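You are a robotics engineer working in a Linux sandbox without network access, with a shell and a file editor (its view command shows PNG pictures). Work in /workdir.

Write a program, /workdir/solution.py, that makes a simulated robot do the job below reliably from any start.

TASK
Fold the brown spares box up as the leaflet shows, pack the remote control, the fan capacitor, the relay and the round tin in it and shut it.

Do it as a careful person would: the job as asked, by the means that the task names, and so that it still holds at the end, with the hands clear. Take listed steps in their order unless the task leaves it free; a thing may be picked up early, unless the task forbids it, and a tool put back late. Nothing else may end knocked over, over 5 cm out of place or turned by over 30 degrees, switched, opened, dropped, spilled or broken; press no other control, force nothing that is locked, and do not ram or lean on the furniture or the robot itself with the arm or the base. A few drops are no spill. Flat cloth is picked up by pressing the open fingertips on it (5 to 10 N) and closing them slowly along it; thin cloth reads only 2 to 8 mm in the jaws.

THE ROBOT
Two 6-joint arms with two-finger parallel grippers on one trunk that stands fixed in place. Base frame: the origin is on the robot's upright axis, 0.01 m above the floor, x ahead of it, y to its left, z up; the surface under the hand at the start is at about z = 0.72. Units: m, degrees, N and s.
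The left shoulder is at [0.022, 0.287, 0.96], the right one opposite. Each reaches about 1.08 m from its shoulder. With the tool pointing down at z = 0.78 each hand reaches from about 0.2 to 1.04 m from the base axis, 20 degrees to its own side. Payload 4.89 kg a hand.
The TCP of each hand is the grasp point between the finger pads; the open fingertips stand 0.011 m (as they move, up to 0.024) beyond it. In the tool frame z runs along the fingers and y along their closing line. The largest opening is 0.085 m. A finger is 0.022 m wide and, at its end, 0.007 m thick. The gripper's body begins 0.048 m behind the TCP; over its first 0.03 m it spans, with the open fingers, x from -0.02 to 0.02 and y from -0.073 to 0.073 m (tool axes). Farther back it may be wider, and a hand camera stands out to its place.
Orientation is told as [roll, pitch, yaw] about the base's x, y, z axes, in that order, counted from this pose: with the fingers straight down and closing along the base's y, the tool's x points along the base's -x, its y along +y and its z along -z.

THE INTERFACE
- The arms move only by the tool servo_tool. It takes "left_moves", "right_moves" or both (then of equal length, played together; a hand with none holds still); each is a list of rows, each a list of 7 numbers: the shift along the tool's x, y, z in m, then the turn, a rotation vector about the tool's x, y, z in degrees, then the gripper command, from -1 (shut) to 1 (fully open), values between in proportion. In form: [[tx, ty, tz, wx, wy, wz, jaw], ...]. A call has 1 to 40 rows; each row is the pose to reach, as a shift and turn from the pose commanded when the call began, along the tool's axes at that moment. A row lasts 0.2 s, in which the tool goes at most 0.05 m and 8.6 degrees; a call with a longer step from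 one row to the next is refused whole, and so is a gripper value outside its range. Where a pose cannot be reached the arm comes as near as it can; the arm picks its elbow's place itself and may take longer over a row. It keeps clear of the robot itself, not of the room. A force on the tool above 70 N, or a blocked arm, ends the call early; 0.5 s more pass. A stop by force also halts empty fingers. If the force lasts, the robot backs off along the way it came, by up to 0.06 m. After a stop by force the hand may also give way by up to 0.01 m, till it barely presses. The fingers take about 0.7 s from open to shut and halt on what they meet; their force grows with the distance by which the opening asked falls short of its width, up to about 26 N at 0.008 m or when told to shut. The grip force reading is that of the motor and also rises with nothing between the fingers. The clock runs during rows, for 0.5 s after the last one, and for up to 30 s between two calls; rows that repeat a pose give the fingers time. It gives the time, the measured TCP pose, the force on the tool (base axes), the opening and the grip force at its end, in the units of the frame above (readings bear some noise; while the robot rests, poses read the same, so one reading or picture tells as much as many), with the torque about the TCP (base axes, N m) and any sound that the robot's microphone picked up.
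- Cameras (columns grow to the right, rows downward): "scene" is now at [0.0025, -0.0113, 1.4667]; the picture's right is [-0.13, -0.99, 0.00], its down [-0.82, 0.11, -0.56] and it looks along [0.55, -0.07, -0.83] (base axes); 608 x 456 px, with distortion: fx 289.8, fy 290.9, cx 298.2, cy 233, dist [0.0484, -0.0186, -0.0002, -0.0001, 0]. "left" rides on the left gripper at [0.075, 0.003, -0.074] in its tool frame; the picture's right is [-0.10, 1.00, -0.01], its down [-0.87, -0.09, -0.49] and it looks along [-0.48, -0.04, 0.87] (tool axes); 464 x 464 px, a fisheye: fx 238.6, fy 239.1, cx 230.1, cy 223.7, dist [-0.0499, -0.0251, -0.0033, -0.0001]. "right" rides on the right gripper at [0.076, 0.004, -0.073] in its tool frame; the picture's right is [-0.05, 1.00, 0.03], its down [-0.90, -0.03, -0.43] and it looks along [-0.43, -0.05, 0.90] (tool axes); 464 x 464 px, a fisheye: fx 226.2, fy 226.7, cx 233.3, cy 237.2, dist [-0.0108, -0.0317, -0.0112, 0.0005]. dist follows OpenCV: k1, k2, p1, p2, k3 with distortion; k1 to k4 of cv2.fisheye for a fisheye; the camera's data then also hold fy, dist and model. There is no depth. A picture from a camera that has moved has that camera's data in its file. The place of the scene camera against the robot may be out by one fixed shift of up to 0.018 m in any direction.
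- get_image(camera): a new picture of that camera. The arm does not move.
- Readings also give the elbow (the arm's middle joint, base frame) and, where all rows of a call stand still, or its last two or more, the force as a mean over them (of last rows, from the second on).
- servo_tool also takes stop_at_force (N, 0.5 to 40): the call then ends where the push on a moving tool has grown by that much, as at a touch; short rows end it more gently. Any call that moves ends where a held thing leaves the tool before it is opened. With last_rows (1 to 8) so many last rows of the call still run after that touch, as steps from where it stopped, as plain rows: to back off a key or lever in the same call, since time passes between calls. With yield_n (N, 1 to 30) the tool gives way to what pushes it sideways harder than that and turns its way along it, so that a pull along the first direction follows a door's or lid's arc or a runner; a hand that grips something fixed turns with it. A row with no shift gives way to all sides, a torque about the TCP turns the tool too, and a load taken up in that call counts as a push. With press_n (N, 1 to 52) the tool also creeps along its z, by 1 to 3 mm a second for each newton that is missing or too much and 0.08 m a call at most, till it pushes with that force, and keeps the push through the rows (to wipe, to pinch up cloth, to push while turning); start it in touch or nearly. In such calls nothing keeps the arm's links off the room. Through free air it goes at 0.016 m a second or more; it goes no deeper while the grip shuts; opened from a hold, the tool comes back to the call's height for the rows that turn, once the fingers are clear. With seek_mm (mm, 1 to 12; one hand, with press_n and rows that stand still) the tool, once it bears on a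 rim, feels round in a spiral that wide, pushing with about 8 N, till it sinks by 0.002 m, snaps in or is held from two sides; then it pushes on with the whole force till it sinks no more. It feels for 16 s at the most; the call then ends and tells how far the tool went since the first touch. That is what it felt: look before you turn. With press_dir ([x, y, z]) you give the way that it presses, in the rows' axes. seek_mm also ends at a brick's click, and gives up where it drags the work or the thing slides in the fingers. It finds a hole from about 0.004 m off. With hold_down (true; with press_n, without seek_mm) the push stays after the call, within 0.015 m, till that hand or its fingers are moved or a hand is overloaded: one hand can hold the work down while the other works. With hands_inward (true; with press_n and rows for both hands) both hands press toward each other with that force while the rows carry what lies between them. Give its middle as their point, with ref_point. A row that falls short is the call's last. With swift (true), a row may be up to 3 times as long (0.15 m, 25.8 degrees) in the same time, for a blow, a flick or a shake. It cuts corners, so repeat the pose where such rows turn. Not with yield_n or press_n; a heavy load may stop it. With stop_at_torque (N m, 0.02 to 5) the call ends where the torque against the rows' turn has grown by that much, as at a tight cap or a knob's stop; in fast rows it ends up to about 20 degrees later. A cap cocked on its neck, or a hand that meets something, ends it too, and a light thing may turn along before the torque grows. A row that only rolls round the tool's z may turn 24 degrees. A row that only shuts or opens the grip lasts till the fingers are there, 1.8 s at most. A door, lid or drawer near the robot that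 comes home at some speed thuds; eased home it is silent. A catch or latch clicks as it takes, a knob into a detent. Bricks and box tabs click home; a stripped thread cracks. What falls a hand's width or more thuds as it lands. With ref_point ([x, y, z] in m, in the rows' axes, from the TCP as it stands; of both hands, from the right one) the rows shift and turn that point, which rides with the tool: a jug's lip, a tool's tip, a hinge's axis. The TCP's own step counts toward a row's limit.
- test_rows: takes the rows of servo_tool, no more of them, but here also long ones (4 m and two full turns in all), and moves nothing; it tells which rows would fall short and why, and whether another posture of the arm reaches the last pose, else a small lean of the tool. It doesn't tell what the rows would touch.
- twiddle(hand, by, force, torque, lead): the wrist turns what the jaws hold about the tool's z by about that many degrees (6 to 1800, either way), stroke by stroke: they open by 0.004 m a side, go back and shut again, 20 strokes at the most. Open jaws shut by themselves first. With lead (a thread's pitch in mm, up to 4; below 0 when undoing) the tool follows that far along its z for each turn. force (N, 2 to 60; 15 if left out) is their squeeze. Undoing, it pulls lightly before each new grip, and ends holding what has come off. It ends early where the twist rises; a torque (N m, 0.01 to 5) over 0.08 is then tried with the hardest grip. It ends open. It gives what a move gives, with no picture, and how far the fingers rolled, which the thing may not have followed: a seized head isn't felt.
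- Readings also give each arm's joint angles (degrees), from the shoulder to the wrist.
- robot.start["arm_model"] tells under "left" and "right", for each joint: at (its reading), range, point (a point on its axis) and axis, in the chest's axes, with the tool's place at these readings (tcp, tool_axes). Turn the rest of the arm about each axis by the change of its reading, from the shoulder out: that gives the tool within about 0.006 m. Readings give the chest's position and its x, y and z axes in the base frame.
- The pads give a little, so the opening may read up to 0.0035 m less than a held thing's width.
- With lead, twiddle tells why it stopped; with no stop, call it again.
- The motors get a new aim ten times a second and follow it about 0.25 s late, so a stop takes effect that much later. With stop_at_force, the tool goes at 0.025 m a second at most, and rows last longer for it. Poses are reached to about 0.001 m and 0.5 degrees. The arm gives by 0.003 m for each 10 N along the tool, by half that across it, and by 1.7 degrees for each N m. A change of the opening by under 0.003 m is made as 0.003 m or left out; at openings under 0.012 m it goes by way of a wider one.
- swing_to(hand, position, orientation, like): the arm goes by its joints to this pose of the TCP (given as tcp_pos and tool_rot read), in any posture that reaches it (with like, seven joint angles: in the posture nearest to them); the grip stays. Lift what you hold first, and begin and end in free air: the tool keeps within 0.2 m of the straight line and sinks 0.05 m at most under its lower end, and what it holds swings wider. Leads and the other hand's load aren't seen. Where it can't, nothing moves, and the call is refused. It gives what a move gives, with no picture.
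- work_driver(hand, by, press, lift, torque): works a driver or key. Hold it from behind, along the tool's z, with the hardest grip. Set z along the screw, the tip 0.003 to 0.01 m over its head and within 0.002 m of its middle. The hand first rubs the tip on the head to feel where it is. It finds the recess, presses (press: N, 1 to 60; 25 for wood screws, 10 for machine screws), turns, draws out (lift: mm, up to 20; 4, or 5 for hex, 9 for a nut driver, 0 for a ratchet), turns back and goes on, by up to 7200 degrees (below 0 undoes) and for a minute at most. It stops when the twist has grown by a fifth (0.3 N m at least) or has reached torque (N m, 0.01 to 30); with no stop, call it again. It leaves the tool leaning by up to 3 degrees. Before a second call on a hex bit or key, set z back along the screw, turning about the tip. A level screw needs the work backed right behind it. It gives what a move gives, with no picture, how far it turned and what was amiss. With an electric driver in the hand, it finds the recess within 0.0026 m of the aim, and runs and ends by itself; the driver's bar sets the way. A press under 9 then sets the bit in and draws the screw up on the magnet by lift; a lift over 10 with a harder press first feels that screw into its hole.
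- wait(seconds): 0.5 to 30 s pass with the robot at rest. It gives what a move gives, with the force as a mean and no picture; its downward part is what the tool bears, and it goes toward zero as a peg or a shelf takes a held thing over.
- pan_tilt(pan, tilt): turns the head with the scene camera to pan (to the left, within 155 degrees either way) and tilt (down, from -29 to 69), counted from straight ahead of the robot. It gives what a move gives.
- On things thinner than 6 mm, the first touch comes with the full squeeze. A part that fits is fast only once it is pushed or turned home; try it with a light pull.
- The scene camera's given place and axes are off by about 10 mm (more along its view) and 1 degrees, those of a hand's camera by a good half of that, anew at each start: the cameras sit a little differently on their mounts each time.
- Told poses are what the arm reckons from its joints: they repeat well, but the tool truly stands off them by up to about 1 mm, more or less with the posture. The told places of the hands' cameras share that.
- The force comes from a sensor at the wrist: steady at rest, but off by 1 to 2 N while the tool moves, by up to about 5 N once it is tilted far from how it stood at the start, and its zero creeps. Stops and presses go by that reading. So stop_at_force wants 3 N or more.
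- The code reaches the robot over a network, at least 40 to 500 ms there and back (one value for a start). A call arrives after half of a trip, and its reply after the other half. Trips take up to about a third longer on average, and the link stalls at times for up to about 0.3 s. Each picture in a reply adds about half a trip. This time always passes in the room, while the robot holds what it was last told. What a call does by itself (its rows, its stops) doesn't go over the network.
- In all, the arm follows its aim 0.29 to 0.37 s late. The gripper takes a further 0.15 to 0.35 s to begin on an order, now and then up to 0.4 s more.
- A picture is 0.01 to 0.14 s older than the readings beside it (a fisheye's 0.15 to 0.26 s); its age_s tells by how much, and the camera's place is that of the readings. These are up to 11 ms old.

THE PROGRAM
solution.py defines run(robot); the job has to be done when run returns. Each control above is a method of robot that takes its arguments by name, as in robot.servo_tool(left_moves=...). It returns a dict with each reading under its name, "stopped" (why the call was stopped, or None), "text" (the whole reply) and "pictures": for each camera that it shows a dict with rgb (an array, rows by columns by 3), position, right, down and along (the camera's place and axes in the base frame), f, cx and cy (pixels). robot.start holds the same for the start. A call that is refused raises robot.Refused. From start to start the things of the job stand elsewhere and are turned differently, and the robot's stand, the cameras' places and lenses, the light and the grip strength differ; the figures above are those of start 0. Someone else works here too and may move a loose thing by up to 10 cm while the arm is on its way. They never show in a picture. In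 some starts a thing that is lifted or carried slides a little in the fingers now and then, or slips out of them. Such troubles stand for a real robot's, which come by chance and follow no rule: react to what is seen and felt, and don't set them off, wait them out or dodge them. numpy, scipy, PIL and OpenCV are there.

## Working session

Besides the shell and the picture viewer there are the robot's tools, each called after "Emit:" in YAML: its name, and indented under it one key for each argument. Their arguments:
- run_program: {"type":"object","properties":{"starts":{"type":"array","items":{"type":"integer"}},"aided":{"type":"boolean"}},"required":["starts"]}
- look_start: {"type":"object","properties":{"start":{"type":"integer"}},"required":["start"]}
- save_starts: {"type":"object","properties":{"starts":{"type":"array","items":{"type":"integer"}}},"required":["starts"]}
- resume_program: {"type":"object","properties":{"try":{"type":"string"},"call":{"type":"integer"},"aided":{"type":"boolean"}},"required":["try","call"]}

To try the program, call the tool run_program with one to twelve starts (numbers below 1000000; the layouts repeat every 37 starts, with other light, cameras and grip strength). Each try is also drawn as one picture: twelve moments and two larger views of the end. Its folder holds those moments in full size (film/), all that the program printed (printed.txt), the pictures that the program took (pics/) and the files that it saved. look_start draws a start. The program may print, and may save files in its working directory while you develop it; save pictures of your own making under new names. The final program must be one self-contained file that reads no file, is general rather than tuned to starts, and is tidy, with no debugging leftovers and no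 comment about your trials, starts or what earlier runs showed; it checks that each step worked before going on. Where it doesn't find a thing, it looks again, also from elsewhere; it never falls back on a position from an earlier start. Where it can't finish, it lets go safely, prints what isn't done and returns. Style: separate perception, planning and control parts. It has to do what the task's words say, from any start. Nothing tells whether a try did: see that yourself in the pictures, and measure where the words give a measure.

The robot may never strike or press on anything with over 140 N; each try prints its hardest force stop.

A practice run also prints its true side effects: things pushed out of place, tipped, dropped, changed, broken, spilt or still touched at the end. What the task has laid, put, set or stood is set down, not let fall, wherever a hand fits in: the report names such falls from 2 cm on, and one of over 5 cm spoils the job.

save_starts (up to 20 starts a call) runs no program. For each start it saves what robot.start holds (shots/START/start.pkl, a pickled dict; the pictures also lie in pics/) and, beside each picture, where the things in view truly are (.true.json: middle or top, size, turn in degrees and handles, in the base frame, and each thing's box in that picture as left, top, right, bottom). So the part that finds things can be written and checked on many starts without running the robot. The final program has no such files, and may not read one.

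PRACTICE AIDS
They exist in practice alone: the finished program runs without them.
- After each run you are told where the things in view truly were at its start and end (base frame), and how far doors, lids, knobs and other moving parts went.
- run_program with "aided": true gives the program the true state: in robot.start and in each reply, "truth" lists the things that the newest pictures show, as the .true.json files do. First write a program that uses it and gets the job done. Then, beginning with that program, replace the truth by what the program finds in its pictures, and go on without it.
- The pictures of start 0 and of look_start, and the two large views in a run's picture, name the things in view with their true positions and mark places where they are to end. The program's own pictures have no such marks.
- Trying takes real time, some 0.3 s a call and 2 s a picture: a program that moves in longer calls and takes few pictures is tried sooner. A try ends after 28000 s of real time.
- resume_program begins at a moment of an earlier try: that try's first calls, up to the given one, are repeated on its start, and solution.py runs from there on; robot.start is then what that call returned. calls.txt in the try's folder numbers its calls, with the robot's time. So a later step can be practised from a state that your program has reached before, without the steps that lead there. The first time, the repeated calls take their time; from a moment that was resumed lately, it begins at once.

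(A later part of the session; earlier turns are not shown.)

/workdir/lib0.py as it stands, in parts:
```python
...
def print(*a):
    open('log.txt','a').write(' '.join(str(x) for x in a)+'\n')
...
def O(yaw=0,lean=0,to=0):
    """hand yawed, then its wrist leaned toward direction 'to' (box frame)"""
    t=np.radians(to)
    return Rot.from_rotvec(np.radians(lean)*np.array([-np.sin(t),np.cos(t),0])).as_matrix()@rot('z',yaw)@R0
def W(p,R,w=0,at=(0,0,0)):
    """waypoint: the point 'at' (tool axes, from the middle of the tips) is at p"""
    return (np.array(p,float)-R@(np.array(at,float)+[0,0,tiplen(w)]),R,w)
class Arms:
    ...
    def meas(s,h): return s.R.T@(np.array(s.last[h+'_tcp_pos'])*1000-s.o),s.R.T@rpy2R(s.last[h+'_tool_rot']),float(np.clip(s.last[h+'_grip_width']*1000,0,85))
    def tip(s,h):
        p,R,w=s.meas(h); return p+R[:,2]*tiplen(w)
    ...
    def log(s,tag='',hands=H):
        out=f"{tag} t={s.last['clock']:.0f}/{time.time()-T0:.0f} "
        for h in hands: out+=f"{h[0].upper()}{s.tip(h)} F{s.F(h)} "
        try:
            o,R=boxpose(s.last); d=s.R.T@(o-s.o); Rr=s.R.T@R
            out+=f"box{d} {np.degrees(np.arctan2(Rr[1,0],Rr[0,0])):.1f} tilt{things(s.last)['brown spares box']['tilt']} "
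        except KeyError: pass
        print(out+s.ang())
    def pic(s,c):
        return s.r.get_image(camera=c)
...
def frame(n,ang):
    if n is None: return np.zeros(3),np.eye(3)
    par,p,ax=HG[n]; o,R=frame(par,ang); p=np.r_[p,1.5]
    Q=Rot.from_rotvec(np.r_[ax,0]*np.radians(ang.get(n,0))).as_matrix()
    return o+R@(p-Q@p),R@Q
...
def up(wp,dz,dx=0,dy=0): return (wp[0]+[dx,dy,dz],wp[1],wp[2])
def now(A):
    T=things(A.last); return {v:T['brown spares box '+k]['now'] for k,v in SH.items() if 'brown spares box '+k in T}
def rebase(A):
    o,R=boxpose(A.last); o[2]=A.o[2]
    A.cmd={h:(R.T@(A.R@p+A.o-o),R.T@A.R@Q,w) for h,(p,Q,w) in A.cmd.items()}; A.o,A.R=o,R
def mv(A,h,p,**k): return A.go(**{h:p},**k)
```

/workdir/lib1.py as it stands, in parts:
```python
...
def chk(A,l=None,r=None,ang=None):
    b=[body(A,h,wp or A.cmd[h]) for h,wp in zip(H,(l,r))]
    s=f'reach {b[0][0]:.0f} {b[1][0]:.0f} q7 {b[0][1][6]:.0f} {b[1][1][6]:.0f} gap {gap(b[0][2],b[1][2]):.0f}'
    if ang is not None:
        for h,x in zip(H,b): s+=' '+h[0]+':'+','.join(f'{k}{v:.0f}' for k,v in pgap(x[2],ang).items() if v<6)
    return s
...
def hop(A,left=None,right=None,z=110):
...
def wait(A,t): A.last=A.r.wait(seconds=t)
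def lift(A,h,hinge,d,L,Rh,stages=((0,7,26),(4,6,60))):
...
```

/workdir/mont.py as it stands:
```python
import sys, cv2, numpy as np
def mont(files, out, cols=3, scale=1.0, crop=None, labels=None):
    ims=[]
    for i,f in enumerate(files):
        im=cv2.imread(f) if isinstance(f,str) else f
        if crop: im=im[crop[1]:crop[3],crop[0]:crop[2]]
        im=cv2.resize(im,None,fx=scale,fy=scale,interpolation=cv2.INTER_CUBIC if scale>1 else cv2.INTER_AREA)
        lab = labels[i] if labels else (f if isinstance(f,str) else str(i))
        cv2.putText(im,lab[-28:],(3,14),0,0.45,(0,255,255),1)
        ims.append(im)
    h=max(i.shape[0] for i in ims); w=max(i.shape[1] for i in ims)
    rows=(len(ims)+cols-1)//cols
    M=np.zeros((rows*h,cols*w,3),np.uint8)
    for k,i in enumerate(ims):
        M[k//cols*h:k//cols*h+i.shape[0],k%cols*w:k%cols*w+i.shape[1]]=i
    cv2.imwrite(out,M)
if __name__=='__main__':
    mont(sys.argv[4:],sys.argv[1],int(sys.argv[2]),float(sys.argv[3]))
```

```bash
cd /workdir && ./L; ls $(ls -d runs/* | tail -1)/pics
```

```text
runs/021_start6
start t=81/36 L[-139.3   -1.5   18.3] F[ 0.  -0.2  0.5] R[ 17.2 -44.7  10.4] F[-3.7 -6.3 41.5] box[0. 0. 0.] 0.0 tilt0 LS=80.9 LFE=-0.8 LBE=-0.8
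  hop gap 16 reach 103 248 q7 -22 158 gap 52 l:RS6 r:None-1
edge t=88/49 L[159.2  21.5   1.6] F[18.6  1.   0.6] R[ 16.8 -44.6  10.4] F[-4.6 -6.1 42.2] box[-0.7 -0.   0. ] 0.4 tilt0 LS=80.9 RS=0.4 LFE=-0.8
arc t=90/54 L[155.   21.9  20.3] F[18.8  1.5  2.8] R[ 16.6 -44.5  10.3] F[-4.5 -5.8 42.1] box[-1.   0.3  0. ] 0.6 tilt0 LS=80.9 RS=21.3 LFE=-0.8
rel t=93/58 L[165.5  21.2   2.7] F[-0.7 -0.2  0.6] R[ 16.7 -44.4  10.4] F[-4.5 -6.1 42.3] box[-1.   0.3  0. ] 0.6 tilt0 LS=80.9 RS=5.3 LFE=-0.8
edge t=96/63 L[159.2  21.3   1.3] F[16.4  0.   1.8] R[ 16.7 -44.4  10.3] F[-5.  -5.4 42.4] box[-1.   0.3  0. ] 0.6 tilt0 LS=80.9 RS=5.4 LFE=-0.8
arc t=100/70 L[135.1  21.2  37.6] F[ 6.6 -0.8  5.4] R[ 16.8 -44.4  10.3] F[-4.5 -4.8 41.7] box[-1.   0.3  0. ] 0.6 tilt0 LS=80.9 RS=59.5 LFE=-0.8
  sweep reach 197 248 q7 -25 158 gap 23 l:RS-0 r:None-1,RFE2
to140 t=102/75 L[72.6 21.5 35.2] F[ 5.6 -0.5  2.5] R[ 16.8 -44.4  10.3] F[-4.4 -4.9 41.7] box[-1.   0.3  0. ] 0.6 tilt0 LS=80.9 RS=136.8 LFE=-0.8 RFE=-3.9 RBE=-3.8
rel t=112/89 L[128.8  21.5  31.1] F[-0.8 -0.7  0. ] R[ 16.8 -44.2  10.3] F[-4.5 -4.7 41.8] box[-1.   0.3  0. ] 0.6 tilt0 LS=80.9 RS=80.4 LFE=-0.8 RFE=-0.9 RBE=-0.9
  hop gap 48 reach 290 211 q7 -64 144 gap 183 l:None5,LS4,LBE-2 r:
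hold t=120/100 L[ 0.2 46.1  6.2] F[-5.  -4.8 22.1] R[ 129.7 -108.6   69.4] F[ 0.5 -0.4 -0.5] box[0. 0. 0.] 0.0 tilt0 LS=80.9 RS=80.4 RFE=-0.9 LBE=-0.8 RBE=-0.9
  hop gap 161 reach 289 211 q7 -64 145 gap 161 l:None-2,LS4,LBE-17 r:
  sweep reach 289 215 q7 -64 150 gap 102 l:None-2,LS4,LBE-17 r:RFE-0
to90 t=128/114 L[-0.1 47.6  6.1] F[-5.1 -1.4 21.8] R[ 59.  -79.6  11.4] F[ 1.5 -1.5 -0.4] box[-1.9  1.6  0. ] -1.7 tilt0 LS=80.9 RS=86.9 RFE=90.8 LBE=-0.8 RBE=-0.9
  sweep reach 289 179 q7 -64 151 gap 81 l:None-2,LS4,LBE-17 r:RFE0
to140 t=131/118 L[ 0.2 47.7  6.1] F[-4.7 -1.2 20.8] R[ 64.9 -43.9   9.5] F[-0.2 -0.8  0.3] box[-1.7  1.7  0. ] -1.7 tilt0 LS=80.9 RS=79.7 RFE=146.2 LBE=-0.8 RBE=-0.9
rel t=140/132 L[ 0.5 47.7  6.1] F[-4.1 -1.1 20.6] R[  71.2 -100.3   10. ] F[-0.2  0.7 -0.3] box[-1.6  1.6  0. ] -1.6 tilt0 LS=80.9 RS=78.1 RFE=86.3 LBE=-0.8 RBE=-0.9
  hop gap 57 reach 289 285 q7 -64 163 gap 71 l:None-2,LS4,LBE-17 r:
  sweep reach 289 249 q7 -64 158 gap 68 l:None-2,LS4,LBE-17 r:LFE-0
to90 t=148/143 L[ 1.5 47.8  6.5] F[ 1.6  0.7 19.2] R[-58.2 -79.6  12. ] F[ 0.6 -1.5 -0.7] box[1.7 2.9 0. ] -0.2 tilt0 LS=86.7 RS=78.1 LFE=86.3 RFE=86.3 LBE=-0.8 RBE=-0.9
  sweep reach 289 214 q7 -64 160 gap 34 l:None-2,LS4,LBE-17 r:LFE0
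to140 t=150/147 L[ 1.4 47.8  6.5] F[ 1.5  1.  19.5] R[-64.2 -43.1  10.6] F[ 1.7 -0.4  0. ] box[1.7 2.9 0. ] -0.2 tilt0 LS=81.4 RS=78.1 LFE=141.9 RFE=86.3 LBE=-0.8 RBE=-0.9
rel t=159/161 L[ 1.4 47.6  6.5] F[ 0.7  0.5 19.3] R[ -70.9 -100.1   10.9] F[ 1.3  0.6 -1. ] box[1.5 2.7 0. ] -0.4 tilt0 LS=78.0 RS=78.1 LFE=83.3 LBE=-0.8 RBE=-0.9
073_right.json
073_right.png
090_right.json
090_right.png
```

```bash
cd /workdir && tail -3 runs/021_start6/calls.txt; cat >> lib1.py <<'E'
def sync(A,h): A.cmd[h]=A.meas(h)[:2]+(A.cmd[h][2],)
def look(A,c): A.pic(c); wait(A,.5)
E
cat lib0.py lib1.py > solution.py; cat >> solution.py <<'E'
def run(robot):
    A=Arms(robot); A.log('start'); h='right'
    Rh=O(90,2,90)
    hop(A,right=W((0,-200,70),Rh)); sync(A,h); look(A,h); rebase(A)
    g=lift(A,h,(0,-128),(0,-1),54.5,Rh,((0,6,25),))
    r=48.5
    mv(A,h,[g(r*np.cos(a),-1.5+r*np.sin(a)) for a in np.radians(range(28,50,4))]); A.log('arc')
    for y in (15,-10,-35,-50,-55):
        mv(A,h,g(y,36),v=6); A.log('push')
    wait(A,4)
    mv(A,h,g(0,30),v=10); A.log('rel'); look(A,'right'); look(A,'scene'); A.log('rel')
E
```

```text
63 158.6 s servo_tool
64 159.9 s servo_tool
65 160.0 s get_image
```

Emit:
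resume_program:
  try: "021_start6"
  call: 64
  aided: true

```text
start 6: the program ran to its end; ended at 195 s after 18 calls; force stops 0; side effects: spares box is still touched; spares box inner is still touched; picture: runs/022_start6/film.png
truly, at the start (base frame, m): brown spares box middle [0.706, 0.164, 0.724], turned -34.0 degrees; remote control middle [0.39, -0.173, 0.736], turned -148.0 degrees; brown spares box inside top [0.707, 0.166, 0.726], turned -34.0 degrees; fan capacitor middle [0.477, -0.215, 0.737], turned -2.0 degrees; relay middle [0.457, -0.154, 0.737], turned -102.0 degrees; round tin middle [0.471, -0.098, 0.736], turned -61.0 degrees; brown spares box left back ear middle [0.658, 0.314, 0.724], turned to 0.0 degrees (shut 90.0, open 0.0); brown spares box left side middle [0.603, 0.233, 0.724], turned to -0.0 degrees (shut 90.0, open 0.0); brown spares box left lid wing middle [0.722, 0.388, 0.724], turned to 0.0 degrees (shut 90.0, open 0.0); brown spares box back wall middle [0.761, 0.246, 0.724], turned to -0.0 degrees (shut 90.0, open 0.0); brown spares box left front ear middle [0.549, 0.152, 0.724], turned to -0.0 degrees (shut 90.0, open 0.0); brown spares box lid middle [0.813, 0.323, 0.724], turned to -0.0 degrees (shut 90.0, open 0.0); brown spares box front wall middle [0.651, 0.083, 0.724], turned to -0.0 degrees (shut 90.0, open 0.0); blue picking tray middle [0.433, -0.169, 0.729], turned -174.0 degrees; brown spares box wall top middle [0.634, 0.058, 0.724], turned to -0.0 degrees (shut 90.0, open 0.0); brown spares box lid flap middle [0.862, 0.396, 0.724], turned to 0.0 degrees (shut 90.0, open 0.0)
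truly, at the end (base frame, m): brown spares box middle [0.715, 0.166, 0.724], turned -35.0 degrees; remote control middle [0.39, -0.173, 0.736], turned -148.0 degrees; brown spares box inside top [0.716, 0.168, 0.726], turned -35.0 degrees; fan capacitor middle [0.477, -0.215, 0.737], turned -2.0 degrees; relay middle [0.457, -0.154, 0.737], turned -102.0 degrees; round tin middle [0.471, -0.098, 0.736], turned -61.0 degrees; brown spares box inner wall middle [0.636, 0.053, 0.749], turned to 77.3 degrees (shut 90.0, open 0.0); brown spares box back wall middle [0.771, 0.247, 0.724], turned to 0.0 degrees (shut 90.0, open 0.0); brown spares box wall top middle [0.641, 0.061, 0.724], turned to -1.0 degrees (shut 90.0, open 0.0); brown spares box front wall middle [0.658, 0.086, 0.724], turned to -0.0 degrees (shut 90.0, open 0.0); brown spares box left back ear middle [0.686, 0.305, 0.75], turned to -0.8 degrees (shut 90.0, open 0.0); brown spares box left side middle [0.631, 0.225, 0.75], turned to 78.0 degrees (shut 90.0, open 0.0); brown spares box left front ear middle [0.613, 0.149, 0.756], turned to 83.2 degrees (shut 90.0, open 0.0); brown spares box right front ear middle [0.735, 0.067, 0.756], turned to 86.2 degrees (shut 90.0, open 0.0); brown spares box right back ear middle [0.854, 0.188, 0.75], turned to -0.9 degrees (shut 90.0, open 0.0); brown spares box right side middle [0.798, 0.108, 0.75], turned to 78.1 degrees (shut 90.0, open 0.0)
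truly, parts that move: brown spares box left back ear turns from 90 (shut) to 0 (open) degrees: 0 at the start, -0.8 to 0 on the way, -0.8 at the end; brown spares box left side turns from 90 (shut) to 0 (open) degrees: -0 at the start, -0 to 86.7 on the way, 78 at the end; brown spares box left lid wing turns from 90 (shut) to 0 (open) degrees: 0 at the start, 0 to 0 on the way, 0 at the end; brown spares box back wall turns from 90 (shut) to 0 (open) degrees: -0 at the start, -0 to -0 on the way, 0 at the end; brown spares box left front ear turns from 90 (shut) to 0 (open) degrees: -0 at the start, -0.8 to 141.9 on the way, 83.2 at the end; brown spares box lid turns from 90 (shut) to 0 (open) degrees: -0 at the start, -0 to -0 on the way, -0 at the end; brown spares box front wall turns from 90 (shut) to 0 (open) degrees: -0 at the start, -0 to 7.4 on the way, -0 at the end; brown spares box wall top turns from 90 (shut) to 0 (open) degrees: -0 at the start, -1 to 14.9 on the way, -1 at the end
```

```bash
cd /workdir && ./L; ls $(ls -d runs/* | tail -1)/pics
```

```text
runs/022_start6
start t=160/122 L[-0.2 45.1  6.4] F[ 0.7  0.5 19. ] R[ -71.2 -100.7   91.1] F[ 0.2  0.8 -1.3] box[0. 0. 0.] 0.0 tilt0 LS=78.0 RS=78.1 LFE=83.3 LBE=-0.8 RBE=-0.9
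  hop gap 80 reach 289 229 q7 -64 -28 gap 192 l:None-1,LS3,LBE-8 r:
  hop gap 173 reach 289 237 q7 -64 -28 gap 173 l:None-1,LS4,LBE-8 r:IW6
edge t=174/145 L[-0.5 46.5  6.2] F[-1.   3.3 18.6] R[   0.6 -192.2    0.1] F[ -0.3 -15.2   6.2] box[-0.   1.4  0. ] 0.1 tilt0 LS=78.0 RS=78.1 LFE=83.2 RFE=86.3 LBE=-0.8 RBE=-0.9
arc t=176/149 L[-0.4 47.8  6.4] F[-1.7  5.8 18.7] R[   0.7 -188.7   16.9] F[  1.2 -14.8   1. ] box[0.2 2.8 0. ] 0.1 tilt0 LS=78.0 RS=78.1 LFE=83.2 RFE=86.3 FW=1.8 WT=7.4 IW=7.1 LBE=-0.8 RBE=-0.9
arc t=178/153 L[-0.4 48.   6.4] F[-1.3  6.5 18.3] R[   0.6 -175.5   38.4] F[ -0.8 -15.2   9.2] box[-0.   3.2  0. ] 0.4 tilt0 LS=78.0 RS=78.1 LFE=83.2 RFE=86.3 WT=14.9 IW=30.9 LBE=-0.8 RBE=-0.9
push t=180/155 L[-0.3 48.   6.4] F[-1.8  5.9 19.2] R[   0.5 -154.4   37.9] F[ 0.6 -3.4  1.9] box[-0.   3.2  0. ] 0.4 tilt0 LS=78.0 RS=78.1 LFE=83.2 RFE=86.3 FW=2.4 WT=14.5 IW=57.8 LBE=-0.8 RBE=-0.9
push t=182/158 L[-0.4 48.   6.4] F[-1.5  5.3 19.4] R[   0.5 -130.4   37.2] F[ 0.6 -4.8  0.7] box[-0.   3.2  0. ] 0.4 tilt0 LS=78.0 RS=78.1 LFE=83.2 RFE=86.3 FW=7.4 WT=14.0 IW=88.7 LBE=-0.8 RBE=-0.9
push t=183/161 L[-0.4 47.9  6.4] F[-1.6  5.5 18.9] R[   0.6 -104.1   37.4] F[ 0.7 -2.3  1. ] box[0.1 3.  0. ] 0.3 tilt0 LS=78.0 RS=78.1 LFE=83.2 RFE=86.3 FW=7.2 WT=12.1 IW=124.4 LBE=-0.8 RBE=-0.9
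push t=185/164 L[-0.3 47.8  6.4] F[-1.8  5.2 19.4] R[  1.  -89.   37.7] F[ 1.6 -1.8  1.5] box[0.1 3.  0. ] 0.3 tilt0 LS=78.0 RS=78.1 LFE=83.2 RFE=86.3 WT=9.3 IW=128.1 LBE=-0.8 RBE=-0.9
push t=186/165 L[-0.3 47.8  6.4] F[-1.6  4.9 19.5] R[  0.5 -83.9  37.3] F[ 0.5 -1.   1.6] box[0.2 2.8 0. ] 0.1 tilt0 LS=78.0 RS=78.1 LFE=83.2 RFE=86.3 WT=9.0 IW=128.4 LBE=-0.8 RBE=-0.9
rel t=192/176 L[-0.3 47.3  6.4] F[-0.1  5.4 17.4] R[   0.9 -137.6   49.8] F[-2.3 -7.3 38. ] box[0.4 2.2 0. ] 0.5 tilt0 LS=78.0 RS=78.1 LFE=83.2 RFE=86.2 WT=-1.0 IW=77.5 LBE=-0.8 RBE=-0.9
rel t=195/180 L[-0.3 47.3  6.4] F[ 0.1  5.4 17.3] R[   0.9 -137.7   49.8] F[-2.1 -7.2 37.8] box[0.4 2.2 0. ] 0.5 tilt0 LS=78.0 RS=78.1 LFE=83.2 RFE=86.2 WT=-1.0 IW=77.3 LBE=-0.8 RBE=-0.9
094_right.json
094_right.png
109_right.json
109_right.png
111_scene.json
111_scene.png
```

```bash
cd /workdir && cat lib0.py lib1.py > solution.py; cat >> solution.py <<'E'
def run(robot):
    A=Arms(robot); A.log('start'); h='right'
    Rh=O(-90,2,90)
    hop(A,right=W((0,-200,70),Rh)); sync(A,h); look(A,h); rebase(A)
    at=(11,0,0); g=lambda r,z:W((0,-71.5-r,z),Rh,at=at)
    for pre in (4,3,2.5):
        r=111-pre; rebase(A)
        mv(A,h,g(116,3)); mv(A,h,[g(114,-1.5),g(r,-1.5)],v=1.5,hold=1); A.log('edge',(h,))
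        for a0 in (0,6,12,18,24,30):
            mv(A,h,[g(r*np.cos(a),-1.5+r*np.sin(a)) for a in np.radians([a0+2,a0+4,a0+6])],hold=1); A.log('arc',(h,))
            if now(A)['FW']<1: break
        mv(A,h,g(120,A.tip(h)[2]),v=10); A.log('rel',(h,))
        if sum(now(A)[k] for k in ('FW','WT','IW'))>3: break
E
```

```text
(no output)
```

Emit:
resume_program:
  try: "021_start6"
  call: 64
  aided: true

```text
start 6: the program ran to its end; ended at 192 s after 20 calls; force stops 0; side effects: spares box is still touched; picture: runs/023_start6/film.png
truly, at the start (base frame, m): brown spares box middle [0.706, 0.164, 0.724], turned -34.0 degrees; remote control middle [0.39, -0.173, 0.736], turned -148.0 degrees; brown spares box inside top [0.707, 0.166, 0.726], turned -34.0 degrees; fan capacitor middle [0.477, -0.215, 0.737], turned -2.0 degrees; relay middle [0.457, -0.154, 0.737], turned -102.0 degrees; round tin middle [0.471, -0.098, 0.736], turned -61.0 degrees; brown spares box left back ear middle [0.658, 0.314, 0.724], turned to 0.0 degrees (shut 90.0, open 0.0); brown spares box left side middle [0.603, 0.233, 0.724], turned to -0.0 degrees (shut 90.0, open 0.0); brown spares box left lid wing middle [0.722, 0.388, 0.724], turned to 0.0 degrees (shut 90.0, open 0.0); brown spares box back wall middle [0.761, 0.246, 0.724], turned to -0.0 degrees (shut 90.0, open 0.0); brown spares box left front ear middle [0.549, 0.152, 0.724], turned to -0.0 degrees (shut 90.0, open 0.0); brown spares box lid middle [0.813, 0.323, 0.724], turned to -0.0 degrees (shut 90.0, open 0.0); brown spares box front wall middle [0.651, 0.083, 0.724], turned to -0.0 degrees (shut 90.0, open 0.0); blue picking tray middle [0.433, -0.169, 0.729], turned -174.0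 degrees; brown spares box wall top middle [0.634, 0.058, 0.724], turned to -0.0 degrees (shut 90.0, open 0.0); brown spares box lid flap middle [0.862, 0.396, 0.724], turned to 0.0 degrees (shut 90.0, open 0.0)
truly, at the end (base frame, m): brown spares box middle [0.714, 0.165, 0.724], turned -35.0 degrees; remote control middle [0.39, -0.173, 0.736], turned -148.0 degrees; brown spares box inside top [0.715, 0.167, 0.726], turned -35.0 degrees; fan capacitor middle [0.477, -0.215, 0.737], turned -2.0 degrees; relay middle [0.457, -0.154, 0.737], turned -102.0 degrees; round tin middle [0.471, -0.098, 0.736], turned -61.0 degrees; brown spares box back wall middle [0.77, 0.246, 0.724], turned to 0.0 degrees (shut 90.0, open 0.0); brown spares box inner wall middle [0.624, 0.036, 0.73], turned to -0.3 degrees (shut 90.0, open 0.0); brown spares box left back ear middle [0.686, 0.304, 0.75], turned to -0.8 degrees (shut 90.0, open 0.0); brown spares box left side middle [0.63, 0.224, 0.75], turned to 78.0 degrees (shut 90.0, open 0.0); brown spares box wall top middle [0.641, 0.06, 0.729], turned to -0.7 degrees (shut 90.0, open 0.0); brown spares box right back ear middle [0.854, 0.187, 0.75], turned to -0.9 degrees (shut 90.0, open 0.0); brown spares box right side middle [0.797, 0.107, 0.75], turned to 78.1 degrees (shut 90.0, open 0.0); brown spares box front wall middle [0.658, 0.085, 0.726], turned to 4.6 degrees (shut 90.0, open 0.0); brown spares box left front ear middle [0.613, 0.149, 0.756], turned to 83.2 degrees (shut 90.0, open 0.0); brown spares box lid middle [0.823, 0.322, 0.724], turned to -0.0 degrees (shut 90.0, open 0.0)
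truly, parts that move: brown spares box left back ear turns from 90 (shut) to 0 (open) degrees: 0 at the start, -0.8 to 0 on the way, -0.8 at the end; brown spares box left side turns from 90 (shut) to 0 (open) degrees: -0 at the start, -0 to 78 on the way, 78 at the end; brown spares box left lid wing turns from 90 (shut) to 0 (open) degrees: 0 at the start, 0 to 0 on the way, 0 at the end; brown spares box back wall turns from 90 (shut) to 0 (open) degrees: -0 at the start, -0 to -0 on the way, 0 at the end; brown spares box left front ear turns from 90 (shut) to 0 (open) degrees: -0 at the start, -0 to 83.3 on the way, 83.2 at the end; brown spares box lid turns from 90 (shut) to 0 (open) degrees: -0 at the start, -0 to -0 on the way, -0 at the end; brown spares box front wall turns from 90 (shut) to 0 (open) degrees: -0 at the start, -0 to 24.1 on the way, 4.6 at the end; brown spares box wall top turns from 90 (shut) to 0 (open) degrees: -0 at the start, -0.7 to 12.6 on the way, -0.7 at the end
```

```bash
cd /workdir && ./L
```

```text
runs/023_start6
start t=160/1 L[-0.2 45.1  6.4] F[ 0.7  0.5 19. ] R[ -71.2 -100.7   91.1] F[ 0.2  0.8 -1.3] box[0. 0. 0.] 0.0 tilt0 LS=78.0 RS=78.1 LFE=83.3 LBE=-0.8 RBE=-0.9
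  hop gap 82 reach 289 229 q7 -64 152 gap 131 l:None-1,LS3,LBE-8 r:
edge t=169/15 R[   0.2 -193.4   -0. ] F[  1.6 -13.2   5.2] box[0.5 0.3 0. ] 0.0 tilt0 LS=78.0 RS=78.1 LFE=83.2 RFE=86.3 LBE=-0.8 RBE=-0.9
arc t=170/18 R[   0.  -192.6    9.3] F[ 0.3 -8.5 -0.5] box[0.5 0.6 0. ] 0.1 tilt0 LS=78.0 RS=78.1 LFE=83.2 RFE=86.3 FW=3.0 WT=2.0 IW=1.7 LBE=-0.8 RBE=-0.9
arc t=172/21 R[   0.4 -190.5   20.5] F[ 1.2 -9.7  0.9] box[0.3 1.  0. ] 0.4 tilt0 LS=78.0 RS=78.1 LFE=83.2 RFE=86.3 FW=4.5 WT=6.5 IW=6.0 LBE=-0.8 RBE=-0.9
arc t=173/24 R[   0.3 -187.2   31.7] F[ 0.6 -8.3  1.4] box[0.3 1.  0. ] 0.4 tilt0 LS=78.0 RS=78.1 LFE=83.2 RFE=86.3 FW=8.0 WT=9.2 IW=8.5 LBE=-0.8 RBE=-0.9
arc t=175/27 R[   0.3 -182.5   42.3] F[-1.1 -7.6  1. ] box[0.3 1.  0. ] 0.4 tilt0 LS=78.0 RS=78.1 LFE=83.2 RFE=86.3 FW=11.0 WT=12.3 IW=11.5 LBE=-0.8 RBE=-0.9
arc t=176/30 R[   0.  -175.2   52.4] F[-0.3 -0.7 -0.8] box[0.3 1.  0. ] 0.4 tilt0 LS=78.0 RS=78.1 LFE=83.2 RFE=86.3 FW=0.8 LBE=-0.8 RBE=-0.9
rel t=178/32 R[  -0.1 -202.    52.6] F[ 0.3  1.2 -0.3] box[0.3 1.  0. ] 0.4 tilt0 LS=78.0 RS=78.1 LFE=83.2 FW=0.8 LBE=-0.8 RBE=-0.9
edge t=182/38 R[   0.3 -193.7    0.2] F[  0.5 -11.4   4.6] box[0. 0. 0.] 0.0 tilt0 LS=78.0 RS=78.1 LFE=83.2 RFE=86.3 FW=0.8 LBE=-0.8 RBE=-0.9
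arc t=183/41 R[   0.3 -193.2    9.6] F[ 1.1 -8.2 -0.9] box[0. 0. 0.] 0.0 tilt0 LS=78.0 RS=78.1 LFE=83.2 RFE=86.3 FW=3.6 WT=2.4 IW=2.0 LBE=-0.8 RBE=-0.9
arc t=185/43 R[   0.5 -191.    20.4] F[ 1.4 -8.7  0.4] box[-0.2  0.3  0. ] -0.2 tilt0 LS=78.0 RS=78.1 LFE=83.2 RFE=86.3 FW=5.6 WT=6.4 IW=5.8 LBE=-0.8 RBE=-0.9
arc t=186/46 R[   0.2 -187.5   31.8] F[ 0.4 -6.4  0.1] box[-0.2  0.3  0. ] -0.2 tilt0 LS=78.0 RS=78.1 LFE=83.2 RFE=86.3 FW=9.3 WT=8.9 IW=8.1 LBE=-0.8 RBE=-0.9
arc t=188/49 R[   0.2 -182.7   42.7] F[ 1.3 -6.4  1.1] box[-0.2  0.3  0. ] -0.2 tilt0 LS=78.0 RS=78.1 LFE=83.2 RFE=86.3 FW=12.9 WT=11.7 IW=10.7 LBE=-0.8 RBE=-0.9
arc t=189/51 R[   0.3 -177.2   53.2] F[-0.4 -5.2  0.7] box[-0.2  0.3  0. ] -0.2 tilt0 LS=78.0 RS=78.1 LFE=83.2 RFE=86.3 FW=18.8 WT=12.2 IW=11.1 LBE=-0.8 RBE=-0.9
arc t=191/54 R[   0.3 -171.3   62.6] F[ 0.6 -5.1  1.1] box[-0.2  0.3  0. ] -0.2 tilt0 LS=78.0 RS=78.1 LFE=83.2 RFE=86.3 FW=24.1 WT=12.6 IW=11.5 LBE=-0.8 RBE=-0.9
rel t=192/56 R[  -0.1 -201.6   63.1] F[ 0.5  1.4 -0.1] box[-0.2  0.3  0. ] -0.2 tilt0 LS=78.0 RS=78.1 LFE=83.2 FW=4.6 WT=-0.7 IW=-0.3 LBE=-0.8 RBE=-0.9
```

```bash
cd /workdir && cat lib0.py lib1.py > solution.py; cat >> solution.py <<'E'
def run(robot):
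    A=Arms(robot); A.log('start'); h='right'
    hop(A,right=W((0,-200,70),O(-90,2,90))); sync(A,h); look(A,h); rebase(A)
    at=(11,0,0)
    def g(r,a,lean=-2,dz=-1.5): return W((0,-71.5-r*np.cos(np.radians(a)),dz+r*np.sin(np.radians(a))),O(-90,lean,-90),at=at)
    r=108
    mv(A,h,g(116,0,dz=3)); mv(A,h,[g(114,0),g(r,0)],v=1.5,hold=1); A.log('edge',(h,))
    mv(A,h,[g(r,2),g(r,4)]+[g(r,a,(a-4)*4.5) for a in range(5,15)],w=5,hold=1); A.log('scoop',(h,))
    mv(A,h,[g(88,20,45)],v=3,hold=1); A.log('in',(h,))
    mv(A,h,[g(86,a,45) for a in range(25,66,5)],hold=1); A.log('arc',(h,))
    mv(A,h,[g(65,70,45),g(45,75,45),W((0,-73,40),O(-90,45,-90),at=at)],v=6,hold=1); A.log('up',(h,))
    mv(A,h,[W((0,-71,40),O(-90,45,-90),at=at)],v=6,hold=1); A.log('up',(h,)); A.pic(h)
    wait(A,6)
    mv(A,h,g(70,30,45),v=8,hold=1); A.log('rel',(h,))
    mv(A,h,g(140,25,45)); A.log('rel',(h,));A.pic(h);A.pic('left')
E
```

```text
(no output)
```

Emit:
resume_program:
  try: "021_start6"
  call: 64
  aided: true

```text
start 6: the program ran to its end; ended at 192 s after 16 calls; force stops 0; side effects: spares box is still touched; picture: runs/024_start6/film.png
truly, at the start (base frame, m): brown spares box middle [0.706, 0.164, 0.724], turned -34.0 degrees; remote control middle [0.39, -0.173, 0.736], turned -148.0 degrees; brown spares box inside top [0.707, 0.166, 0.726], turned -34.0 degrees; fan capacitor middle [0.477, -0.215, 0.737], turned -2.0 degrees; relay middle [0.457, -0.154, 0.737], turned -102.0 degrees; round tin middle [0.471, -0.098, 0.736], turned -61.0 degrees; brown spares box left back ear middle [0.658, 0.314, 0.724], turned to 0.0 degrees (shut 90.0, open 0.0); brown spares box left side middle [0.603, 0.233, 0.724], turned to -0.0 degrees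 (shut 90.0, open 0.0); brown spares box left lid wing middle [0.722, 0.388, 0.724], turned to 0.0 degrees (shut 90.0, open 0.0); brown spares box back wall middle [0.761, 0.246, 0.724], turned to -0.0 degrees (shut 90.0, open 0.0); brown spares box left front ear middle [0.549, 0.152, 0.724], turned to -0.0 degrees (shut 90.0, open 0.0); brown spares box lid middle [0.813, 0.323, 0.724], turned to -0.0 degrees (shut 90.0, open 0.0); brown spares box front wall middle [0.651, 0.083, 0.724], turned to -0.0 degrees (shut 90.0, open 0.0); blue picking tray middle [0.433, -0.169, 0.729], turned -174.0 degrees; brown spares box wall top middle [0.634, 0.058, 0.724], turned to -0.0 degrees (shut 90.0, open 0.0); brown spares box lid flap middle [0.862, 0.396, 0.724], turned to 0.0 degrees (shut 90.0, open 0.0)
truly, at the end (base frame, m): brown spares box middle [0.719, 0.172, 0.724], turned -35.0 degrees; remote control middle [0.39, -0.173, 0.736], turned -148.0 degrees; brown spares box inside top [0.72, 0.174, 0.726], turned -35.0 degrees; relay middle [0.457, -0.154, 0.737], turned -102.0 degrees; round tin middle [0.471, -0.098, 0.736], turned -61.0 degrees; brown spares box back wall middle [0.775, 0.253, 0.724], turned to 0.0 degrees (shut 90.0, open 0.0); brown spares box left side middle [0.635, 0.23, 0.75], turned to 78.0 degrees (shut 90.0, open 0.0); brown spares box inner wall middle [0.643, 0.062, 0.75], turned to 83.1 degrees (shut 90.0, open 0.0); brown spares box left back ear middle [0.69, 0.311, 0.75], turned to -0.8 degrees (shut 90.0, open 0.0); brown spares box right side middle [0.803, 0.114, 0.75], turned to 78.1 degrees (shut 90.0, open 0.0); brown spares box wall top middle [0.646, 0.067, 0.724], turned to 1.4 degrees (shut 90.0, open 0.0); brown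 spares box right back ear middle [0.859, 0.194, 0.75], turned to -0.9 degrees (shut 90.0, open 0.0); brown spares box left front ear middle [0.618, 0.155, 0.756], turned to 83.1 degrees (shut 90.0, open 0.0); brown spares box right front ear middle [0.74, 0.073, 0.756], turned to 86.2 degrees (shut 90.0, open 0.0); brown spares box front wall middle [0.663, 0.091, 0.724], turned to -0.0 degrees (shut 90.0, open 0.0); brown spares box lid middle [0.828, 0.33, 0.724], turned to -0.0 degrees (shut 90.0, open 0.0)
truly, parts that move: brown spares box left back ear turns from 90 (shut) to 0 (open) degrees: 0 at the start, -0.8 to 0 on the way, -0.8 at the end; brown spares box left side turns from 90 (shut) to 0 (open) degrees: -0 at the start, -0 to 78 on the way, 78 at the end; brown spares box left lid wing turns from 90 (shut) to 0 (open) degrees: 0 at the start, 0 to 0 on the way, 0 at the end; brown spares box back wall turns from 90 (shut) to 0 (open) degrees: -0 at the start, -0 to -0 on the way, 0 at the end; brown spares box left front ear turns from 90 (shut) to 0 (open) degrees: -0 at the start, -0 to 83.3 on the way, 83.1 at the end; brown spares box lid turns from 90 (shut) to 0 (open) degrees: -0 at the start, -0 to -0 on the way, -0 at the end; brown spares box front wall turns from 90 (shut) to 0 (open) degrees: -0 at the start, -0 to 11.6 on the way, -0 at the end; brown spares box wall top turns from 90 (shut) to 0 (open) degrees: -0 at the start, -0 to 13.2 on the way, 1.4 at the end
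```

```bash
cd /workdir && ./L; d=$(ls -d runs/* | tail -1); tail -3 $d/calls.txt; python3 mont.py v/m.png 4 1 $d/pics/*.png
```

```text
runs/024_start6
start t=160/1 L[-0.2 45.1  6.4] F[ 0.7  0.5 19. ] R[ -71.2 -100.7   91.1] F[ 0.2  0.8 -1.3] box[0. 0. 0.] 0.0 tilt0 LS=78.0 RS=78.1 LFE=83.3 LBE=-0.8 RBE=-0.9
  hop gap 82 reach 289 229 q7 -64 152 gap 131 l:None-1,LS3,LBE-8 r:
edge t=168/15 R[   0.5 -193.5   -0.1] F[ -0.5 -12.5   7.3] box[0. 0. 0.] 0.0 tilt0 LS=78.0 RS=78.1 LFE=83.2 RFE=86.3 LBE=-0.8 RBE=-0.9
scoop t=172/23 R[   0.4 -185.9   16.7] F[ 1.  -5.3 -1.7] box[0.3 1.  0. ] 0.4 tilt0 LS=78.0 RS=78.1 LFE=83.2 FW=6.8 WT=6.5 IW=5.9 LBE=-0.8 RBE=-0.9
in t=175/27 R[   1.3 -168.2   24.4] F[  1.  -22.1   9.2] box[ 0.1 10.6  0. ] 0.6 tilt0 LS=78.0 RS=78.1 LFE=83.1 RFE=86.2 WT=13.2 IW=20.7 LBE=-0.8 RBE=-0.9
arc t=177/32 R[  -0.2 -116.2   68.1] F[ 0.7 -2.8 -0.7] box[ 0.3 10.7  0. ] 0.6 tilt0 LS=78.0 RS=78.1 LFE=83.1 RFE=86.2 FW=11.6 WT=13.0 IW=66.9 LBE=-0.8 RBE=-0.9
up t=180/36 R[  0.3 -81.7  31.4] F[ 0.4 -3.7  0.7] box[ 0.1 10.6  0. ] 0.6 tilt0 LS=78.0 RS=78.1 LFE=83.1 RFE=86.2 FW=1.7 WT=9.1 IW=138.9 LBE=-0.8 RBE=-0.9
up t=182/38 R[  0.3 -78.9  31.8] F[ 0.6 -3.  -1. ] box[ 0.1 10.6  0. ] 0.6 tilt0 LS=78.0 RS=78.1 LFE=83.1 RFE=86.2 FW=1.7 WT=8.6 IW=141.0 LBE=-0.8 RBE=-0.9
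rel t=191/52 R[   0.2 -139.8   25. ] F[ 1.   0.3 -1.2] box[0.6 9.9 0. ] 0.7 tilt0 LS=78.0 RS=78.1 LFE=83.1 RFE=86.2 WT=1.4 IW=83.1 LBE=-0.8 RBE=-0.9
rel t=192/53 R[  -0.3 -205.4   49.1] F[ 0.7  0.6 -1.6] box[0.7 9.8 0. ] 0.6 tilt0 LS=78.0 RS=78.1 LFE=83.1 RFE=86.2 WT=1.4 IW=83.1 LBE=-0.8 RBE=-0.9
78 191.9 s servo_tool
79 191.9 s get_image
80 192.1 s get_image
```

View /workdir/v/m.png

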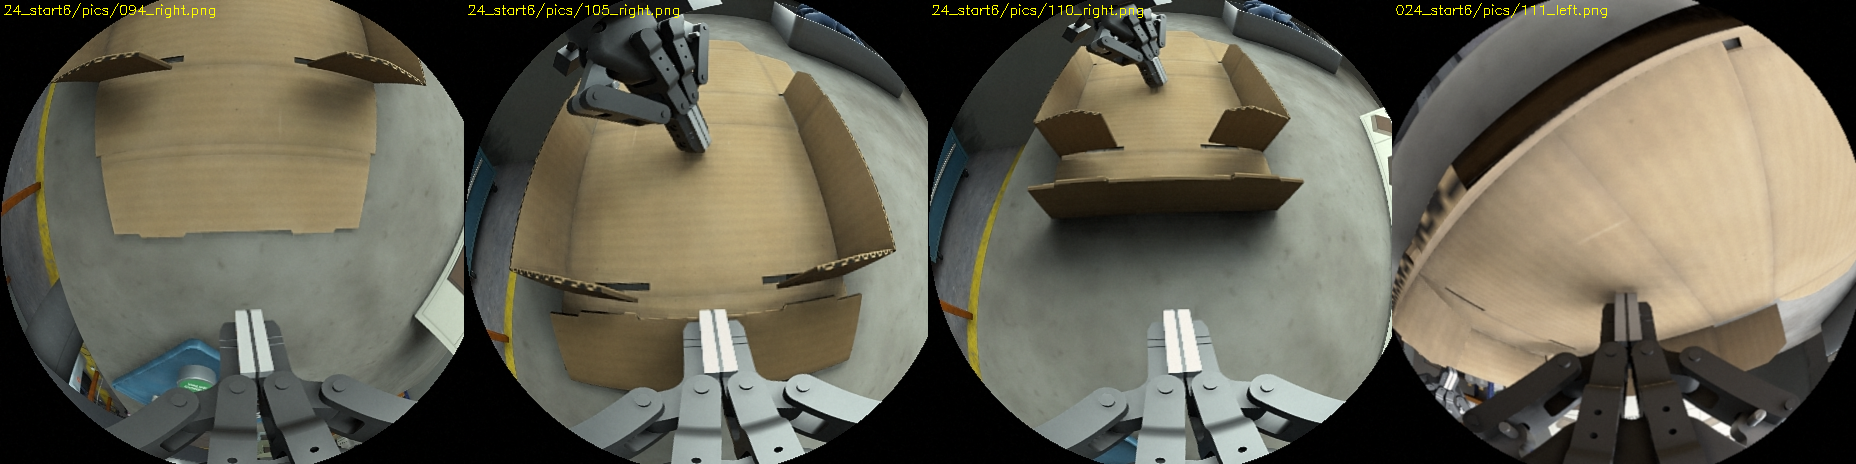

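```bash
cd /workdir && cat lib0.py lib1.py > solution.py; cat >> solution.py <<'E'
def run(robot):
    A=Arms(robot); A.log('start'); h='right'
    hop(A,right=W((0,-200,70),O(-90,2,90))); sync(A,h); look(A,h); rebase(A)
    at=(11,0,0)
    def g(r,a,lean=-2,dz=-1.5): return W((0,-71.5-r*np.cos(np.radians(a)),dz+r*np.sin(np.radians(a))),O(-90,lean,-90),at=at)
    r=108
    mv(A,h,g(116,0,dz=3)); mv(A,h,[g(114,0),g(r,0)],v=1.5,hold=1); A.log('edge',(h,))
    mv(A,h,[g(r,a) for a in range(2,33,2)],hold=1); A.log('arc',(h,))
    mv(A,h,[g(r,10),g(116,0,dz=8),g(116,0,dz=3)],v=10);  A.log('rel',(h,)); mv(A,h,[g(114,0),g(r,0)],v=1.5,hold=1); A.log('edge',(h,))
    mv(A,h,[g(r,2),g(r,4)]+[g(r-(a-4)*.4,a,(a-4)*4.5) for a in range(5,15)],w=5,hold=1); A.log('scoop',(h,))
    mv(A,h,[g(96,22,45)],v=3,hold=1); A.log('in',(h,))
    mv(A,h,[g(88,30,45)],v=3,hold=1); A.log('in',(h,))
    mv(A,h,[g(86,a,45) for a in range(35,66,5)],hold=1); A.log('arc',(h,))
    mv(A,h,[g(65,70,45),g(45,75,45),W((0,-73,40),O(-90,45,-90),at=at)],v=6,hold=1); A.log('up',(h,))
    mv(A,h,[W((0,-71,40),O(-90,45,-90),at=at)],v=6,hold=1); A.log('up',(h,)); A.pic(h)
    wait(A,6)
    mv(A,h,g(70,30,45),v=8,hold=1); A.log('rel',(h,))
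    mv(A,h,g(140,25,45)); A.log('rel',(h,));A.pic(h);A.pic('left')
E
```

```text
(no output)
```

Emit:
resume_program:
  try: "021_start6"
  call: 64
  aided: true

```text
start 6: the program ran to its end; ended at 203 s after 20 calls; force stops 0; side effects: spares box is still touched; picture: runs/025_start6/film.png
truly, at the start (base frame, m): brown spares box middle [0.706, 0.164, 0.724], turned -34.0 degrees; remote control middle [0.39, -0.173, 0.736], turned -148.0 degrees; brown spares box inside top [0.707, 0.166, 0.726], turned -34.0 degrees; fan capacitor middle [0.477, -0.215, 0.737], turned -2.0 degrees; relay middle [0.457, -0.154, 0.737], turned -102.0 degrees; round tin middle [0.471, -0.098, 0.736], turned -61.0 degrees; brown spares box left back ear middle [0.658, 0.314, 0.724], turned to 0.0 degrees (shut 90.0, open 0.0); brown spares box left side middle [0.603, 0.233, 0.724], turned to -0.0 degrees (shut 90.0, open 0.0); brown spares box left lid wing middle [0.722, 0.388, 0.724], turned to 0.0 degrees (shut 90.0, open 0.0); brown spares box back wall middle [0.761, 0.246, 0.724], turned to -0.0 degrees (shut 90.0, open 0.0); brown spares box left front ear middle [0.549, 0.152, 0.724], turned to -0.0 degrees (shut 90.0, open 0.0); brown spares box lid middle [0.813, 0.323, 0.724], turned to -0.0 degrees (shut 90.0, open 0.0); brown spares box front wall middle [0.651, 0.083, 0.724], turned to -0.0 degrees (shut 90.0, open 0.0); blue picking tray middle [0.433, -0.169, 0.729], turned -174.0 degrees; brown spares box wall top middle [0.634, 0.058, 0.724], turned to -0.0 degrees (shut 90.0, open 0.0); brown spares box lid flap middle [0.862, 0.396, 0.724], turned to 0.0 degrees (shut 90.0, open 0.0)
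truly, at the end (base frame, m): brown spares box middle [0.714, 0.165, 0.724], turned -35.0 degrees; remote control middle [0.39, -0.173, 0.736], turned -148.0 degrees; brown spares box inside top [0.715, 0.166, 0.726], turned -35.0 degrees; relay middle [0.457, -0.154, 0.737], turned -102.0 degrees; round tin middle [0.471, -0.098, 0.736], turned -61.0 degrees; brown spares box back wall middle [0.77, 0.245, 0.724], turned to 0.0 degrees (shut 90.0, open 0.0); brown spares box inner wall middle [0.642, 0.062, 0.791], turned to 1.1 degrees (shut 90.0, open 0.0); brown spares box left back ear middle [0.685, 0.304, 0.75], turned to -0.8 degrees (shut 90.0, open 0.0); brown spares box left side middle [0.63, 0.223, 0.75], turned to 77.4 degrees (shut 90.0, open 0.0); brown spares box wall top middle [0.652, 0.077, 0.768], turned to -0.5 degrees (shut 90.0, open 0.0); brown spares box right back ear middle [0.853, 0.186, 0.75], turned to -0.9 degrees (shut 90.0, open 0.0); brown spares box right side middle [0.797, 0.106, 0.75], turned to 78.1 degrees (shut 90.0, open 0.0); brown spares box left front ear middle [0.612, 0.148, 0.756], turned to 83.2 degrees (shut 90.0, open 0.0); brown spares box front wall middle [0.663, 0.092, 0.745], turned to 50.6 degrees (shut 90.0, open 0.0); brown spares box lid middle [0.823, 0.322, 0.724], turned to -0.0 degrees (shut 90.0, open 0.0); brown spares box right front ear middle [0.734, 0.065, 0.756], turned to 86.3 degrees (shut 90.0, open 0.0)
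truly, parts that move: brown spares box left back ear turns from 90 (shut) to 0 (open) degrees: 0 at the start, -0.8 to 0 on the way, -0.8 at the end; brown spares box left side turns from 90 (shut) to 0 (open) degrees: -0 at the start, -0 to 78 on the way, 77.4 at the end; brown spares box left lid wing turns from 90 (shut) to 0 (open) degrees: 0 at the start, 0 to 0 on the way, 0 at the end; brown spares box back wall turns from 90 (shut) to 0 (open) degrees: -0 at the start, -0 to -0 on the way, 0 at the end; brown spares box left front ear turns from 90 (shut) to 0 (open) degrees: -0 at the start, -0 to 91 on the way, 83.2 at the end; brown spares box lid turns from 90 (shut) to 0 (open) degrees: -0 at the start, -0 to -0 on the way, -0 at the end; brown spares box front wall turns from 90 (shut) to 0 (open) degrees: -0 at the start, -0 to 90.6 on the way, 50.6 at the end; brown spares box wall top turns from 90 (shut) to 0 (open) degrees: -0 at the start, -0.5 to 14.2 on the way, -0.5 at the end
```

```bash
cd /workdir && ./L; d=$(ls -d runs/* | tail -1); tail -3 $d/calls.txt; python3 mont.py v/m.png 4 1 $d/pics/*.png
```

```text
runs/025_start6
start t=160/1 L[-0.2 45.1  6.4] F[ 0.7  0.5 19. ] R[ -71.2 -100.7   91.1] F[ 0.2  0.8 -1.3] box[0. 0. 0.] 0.0 tilt0 LS=78.0 RS=78.1 LFE=83.3 LBE=-0.8 RBE=-0.9
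  hop gap 82 reach 289 229 q7 -64 152 gap 131 l:None-1,LS3,LBE-8 r:
edge t=168/14 R[   0.5 -193.6   -0.1] F[ -0.3 -11.9   6.7] box[0. 0. 0.] 0.0 tilt0 LS=78.0 RS=78.1 LFE=83.2 RFE=86.3 LBE=-0.8 RBE=-0.9
arc t=173/24 R[   0.7 -175.5   55.9] F[-0.7 -6.6  1.2] box[0.5 0.6 0. ] 0.1 tilt0 LS=78.0 RS=78.1 LFE=83.2 RFE=86.3 FW=17.7 WT=14.2 IW=13.0 LBE=-0.8 RBE=-0.9
rel t=175/29 R[   0.1 -198.1    3.2] F[1.  0.7 0.1] box[0.4 0.8 0. ] 0.3 tilt0 LS=78.0 RS=78.1 LFE=83.2 FW=4.4 WT=1.0 IW=1.1 LBE=-0.8 RBE=-0.9
edge t=178/33 R[   0.3 -192.9   -0.1] F[ 0.8 -9.3  6.2] box[0.5 0.6 0. ] 0.1 tilt0 LS=78.0 RS=78.1 LFE=83.2 RFE=86.3 FW=4.3 WT=1.0 IW=1.1 LBE=-0.8 RBE=-0.9
scoop t=181/41 R[  -0.4 -179.9   16. ] F[ 1.3 -0.5 -2.9] box[0.3 1.  0. ] 0.4 tilt0 LS=78.0 RS=78.1 LFE=83.2 FW=11.7 WT=4.2 IW=3.6 LBE=-0.8 RBE=-0.9
in t=183/45 R[   0.3 -168.2   26.5] F[ 2.4 -2.7 -3.4] box[0.3 1.  0. ] 0.4 tilt0 LS=78.0 RS=78.1 LFE=83.2 RFE=86.3 FW=17.5 WT=7.7 IW=6.7 LBE=-0.8 RBE=-0.9
in t=185/49 R[   0.6 -155.2   34.6] F[ 1.1 -0.9 -3.6] box[0.4 0.8 0. ] 0.3 tilt0 LS=78.0 RS=78.1 LFE=83.2 RFE=86.3 FW=24.8 WT=8.5 IW=7.4 LBE=-0.8 RBE=-0.9
arc t=188/53 R[   0.3 -115.5   68.4] F[-0.  -2.4 -1.5] box[0.5 0.6 0. ] 0.1 tilt0 LS=78.0 RS=78.1 LFE=83.2 RFE=86.3 FW=60.7 WT=6.8 IW=5.7 LBE=-0.8 RBE=-0.9
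up t=191/60 R[  0.8 -80.8  32.4] F[ 1.5 -4.1  0.1] box[0.4 0.8 0. ] 0.3 tilt0 LS=77.4 RS=78.1 LFE=89.3 RFE=89.3 FW=88.8 WT=-0.5 IW=1.1 LBE=-0.8 RBE=-0.9
up t=192/62 R[  0.8 -79.5  32.2] F[ 0.1 -5.9  1.3] box[0.4 0.8 0. ] 0.3 tilt0 LS=77.4 RS=78.1 LFE=90.3 RFE=90.4 FW=90.5 WT=-0.5 IW=1.1 LBE=-0.8 RBE=-0.9
rel t=201/82 R[   0.1 -139.4   25.8] F[ 0.8 -0.1 -1.6] box[0.4 0.8 0. ] 0.3 tilt0 LS=77.4 RS=78.1 LFE=83.3 RFE=86.3 FW=50.6 WT=-0.5 IW=1.1 LBE=-0.8 RBE=-0.9
rel t=202/85 R[   0.3 -205.8   49.6] F[ 0.7  0.1 -1.6] box[0.4 0.8 0. ] 0.3 tilt0 LS=77.4 RS=78.1 LFE=83.2 FW=50.6 WT=-0.5 IW=1.1 LBE=-0.8 RBE=-0.9
82 202.4 s servo_tool
83 202.5 s get_image
84 202.6 s get_image
```

```bash
cd /workdir && cat >> lib1.py <<'E'
def rollpose(fw,b,lam,yaw=180,d=35,x=0,slack=0):
    ang={'FW':fw,'WT':min(b,90),'IW':max(0,b-90)}; o,R=frame('IW',ang); P=o+R@[x,-131.3-d,0]; n=-R[:,2]
    ey=np.array([0,np.cos(np.radians(lam)),np.sin(np.radians(lam))]); T=P+n*max(0,-7*n@ey)
    w=58 if b<80 else (T[1]+73)/ey[1]+slack
    return W(T-ey*w/2,O(yaw,lam,-90),w)
E
cat lib0.py lib1.py > solution.py; cat >> solution.py <<'E'
def run(robot):
    A=Arms(robot); A.log('start'); h='right'
    hop(A,right=rollpose(40,0,30)); sync(A,h); look(A,h); rebase(A)
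    mv(A,h,[rollpose(a,0,30) for a in range(45,91,5)],hold=1); A.log('up',(h,))
    for b0 in (0,30,60):
        mv(A,h,[rollpose(90,b0+k,30,slack=4) for k in (10,20,30)],hold=1); A.log('b%d'%(b0+30),(h,))
    A.pic(h)
    for b0 in range(90,180,15):
        lam=lambda b:np.interp(b,(110,170),(30,0))
        L=[rollpose(90,b0+k,lam(b0+k)) for k in (5,10,15)]; print(chk(A,r=L[-1]))
        mv(A,h,L,hold=2); A.log('b%d w%.1f/%.1f f%.1f'%(b0+15,A.meas(h)[2],L[-1][2],A.last[h+'_finger_force']),(h,))
    p,R,w=A.cmd[h]; mv(A,h,(p,R,0),hold=3); A.log('squeeze w%.1f'%A.meas(h)[2],(h,)); A.pic(h)
    mv(A,h,(p,R,30),hold=3); A.log('open',(h,))
    mv(A,h,up(A.cmd[h],90)); A.log('out',(h,)); A.pic(h)
E
```

```text
(no output)
```

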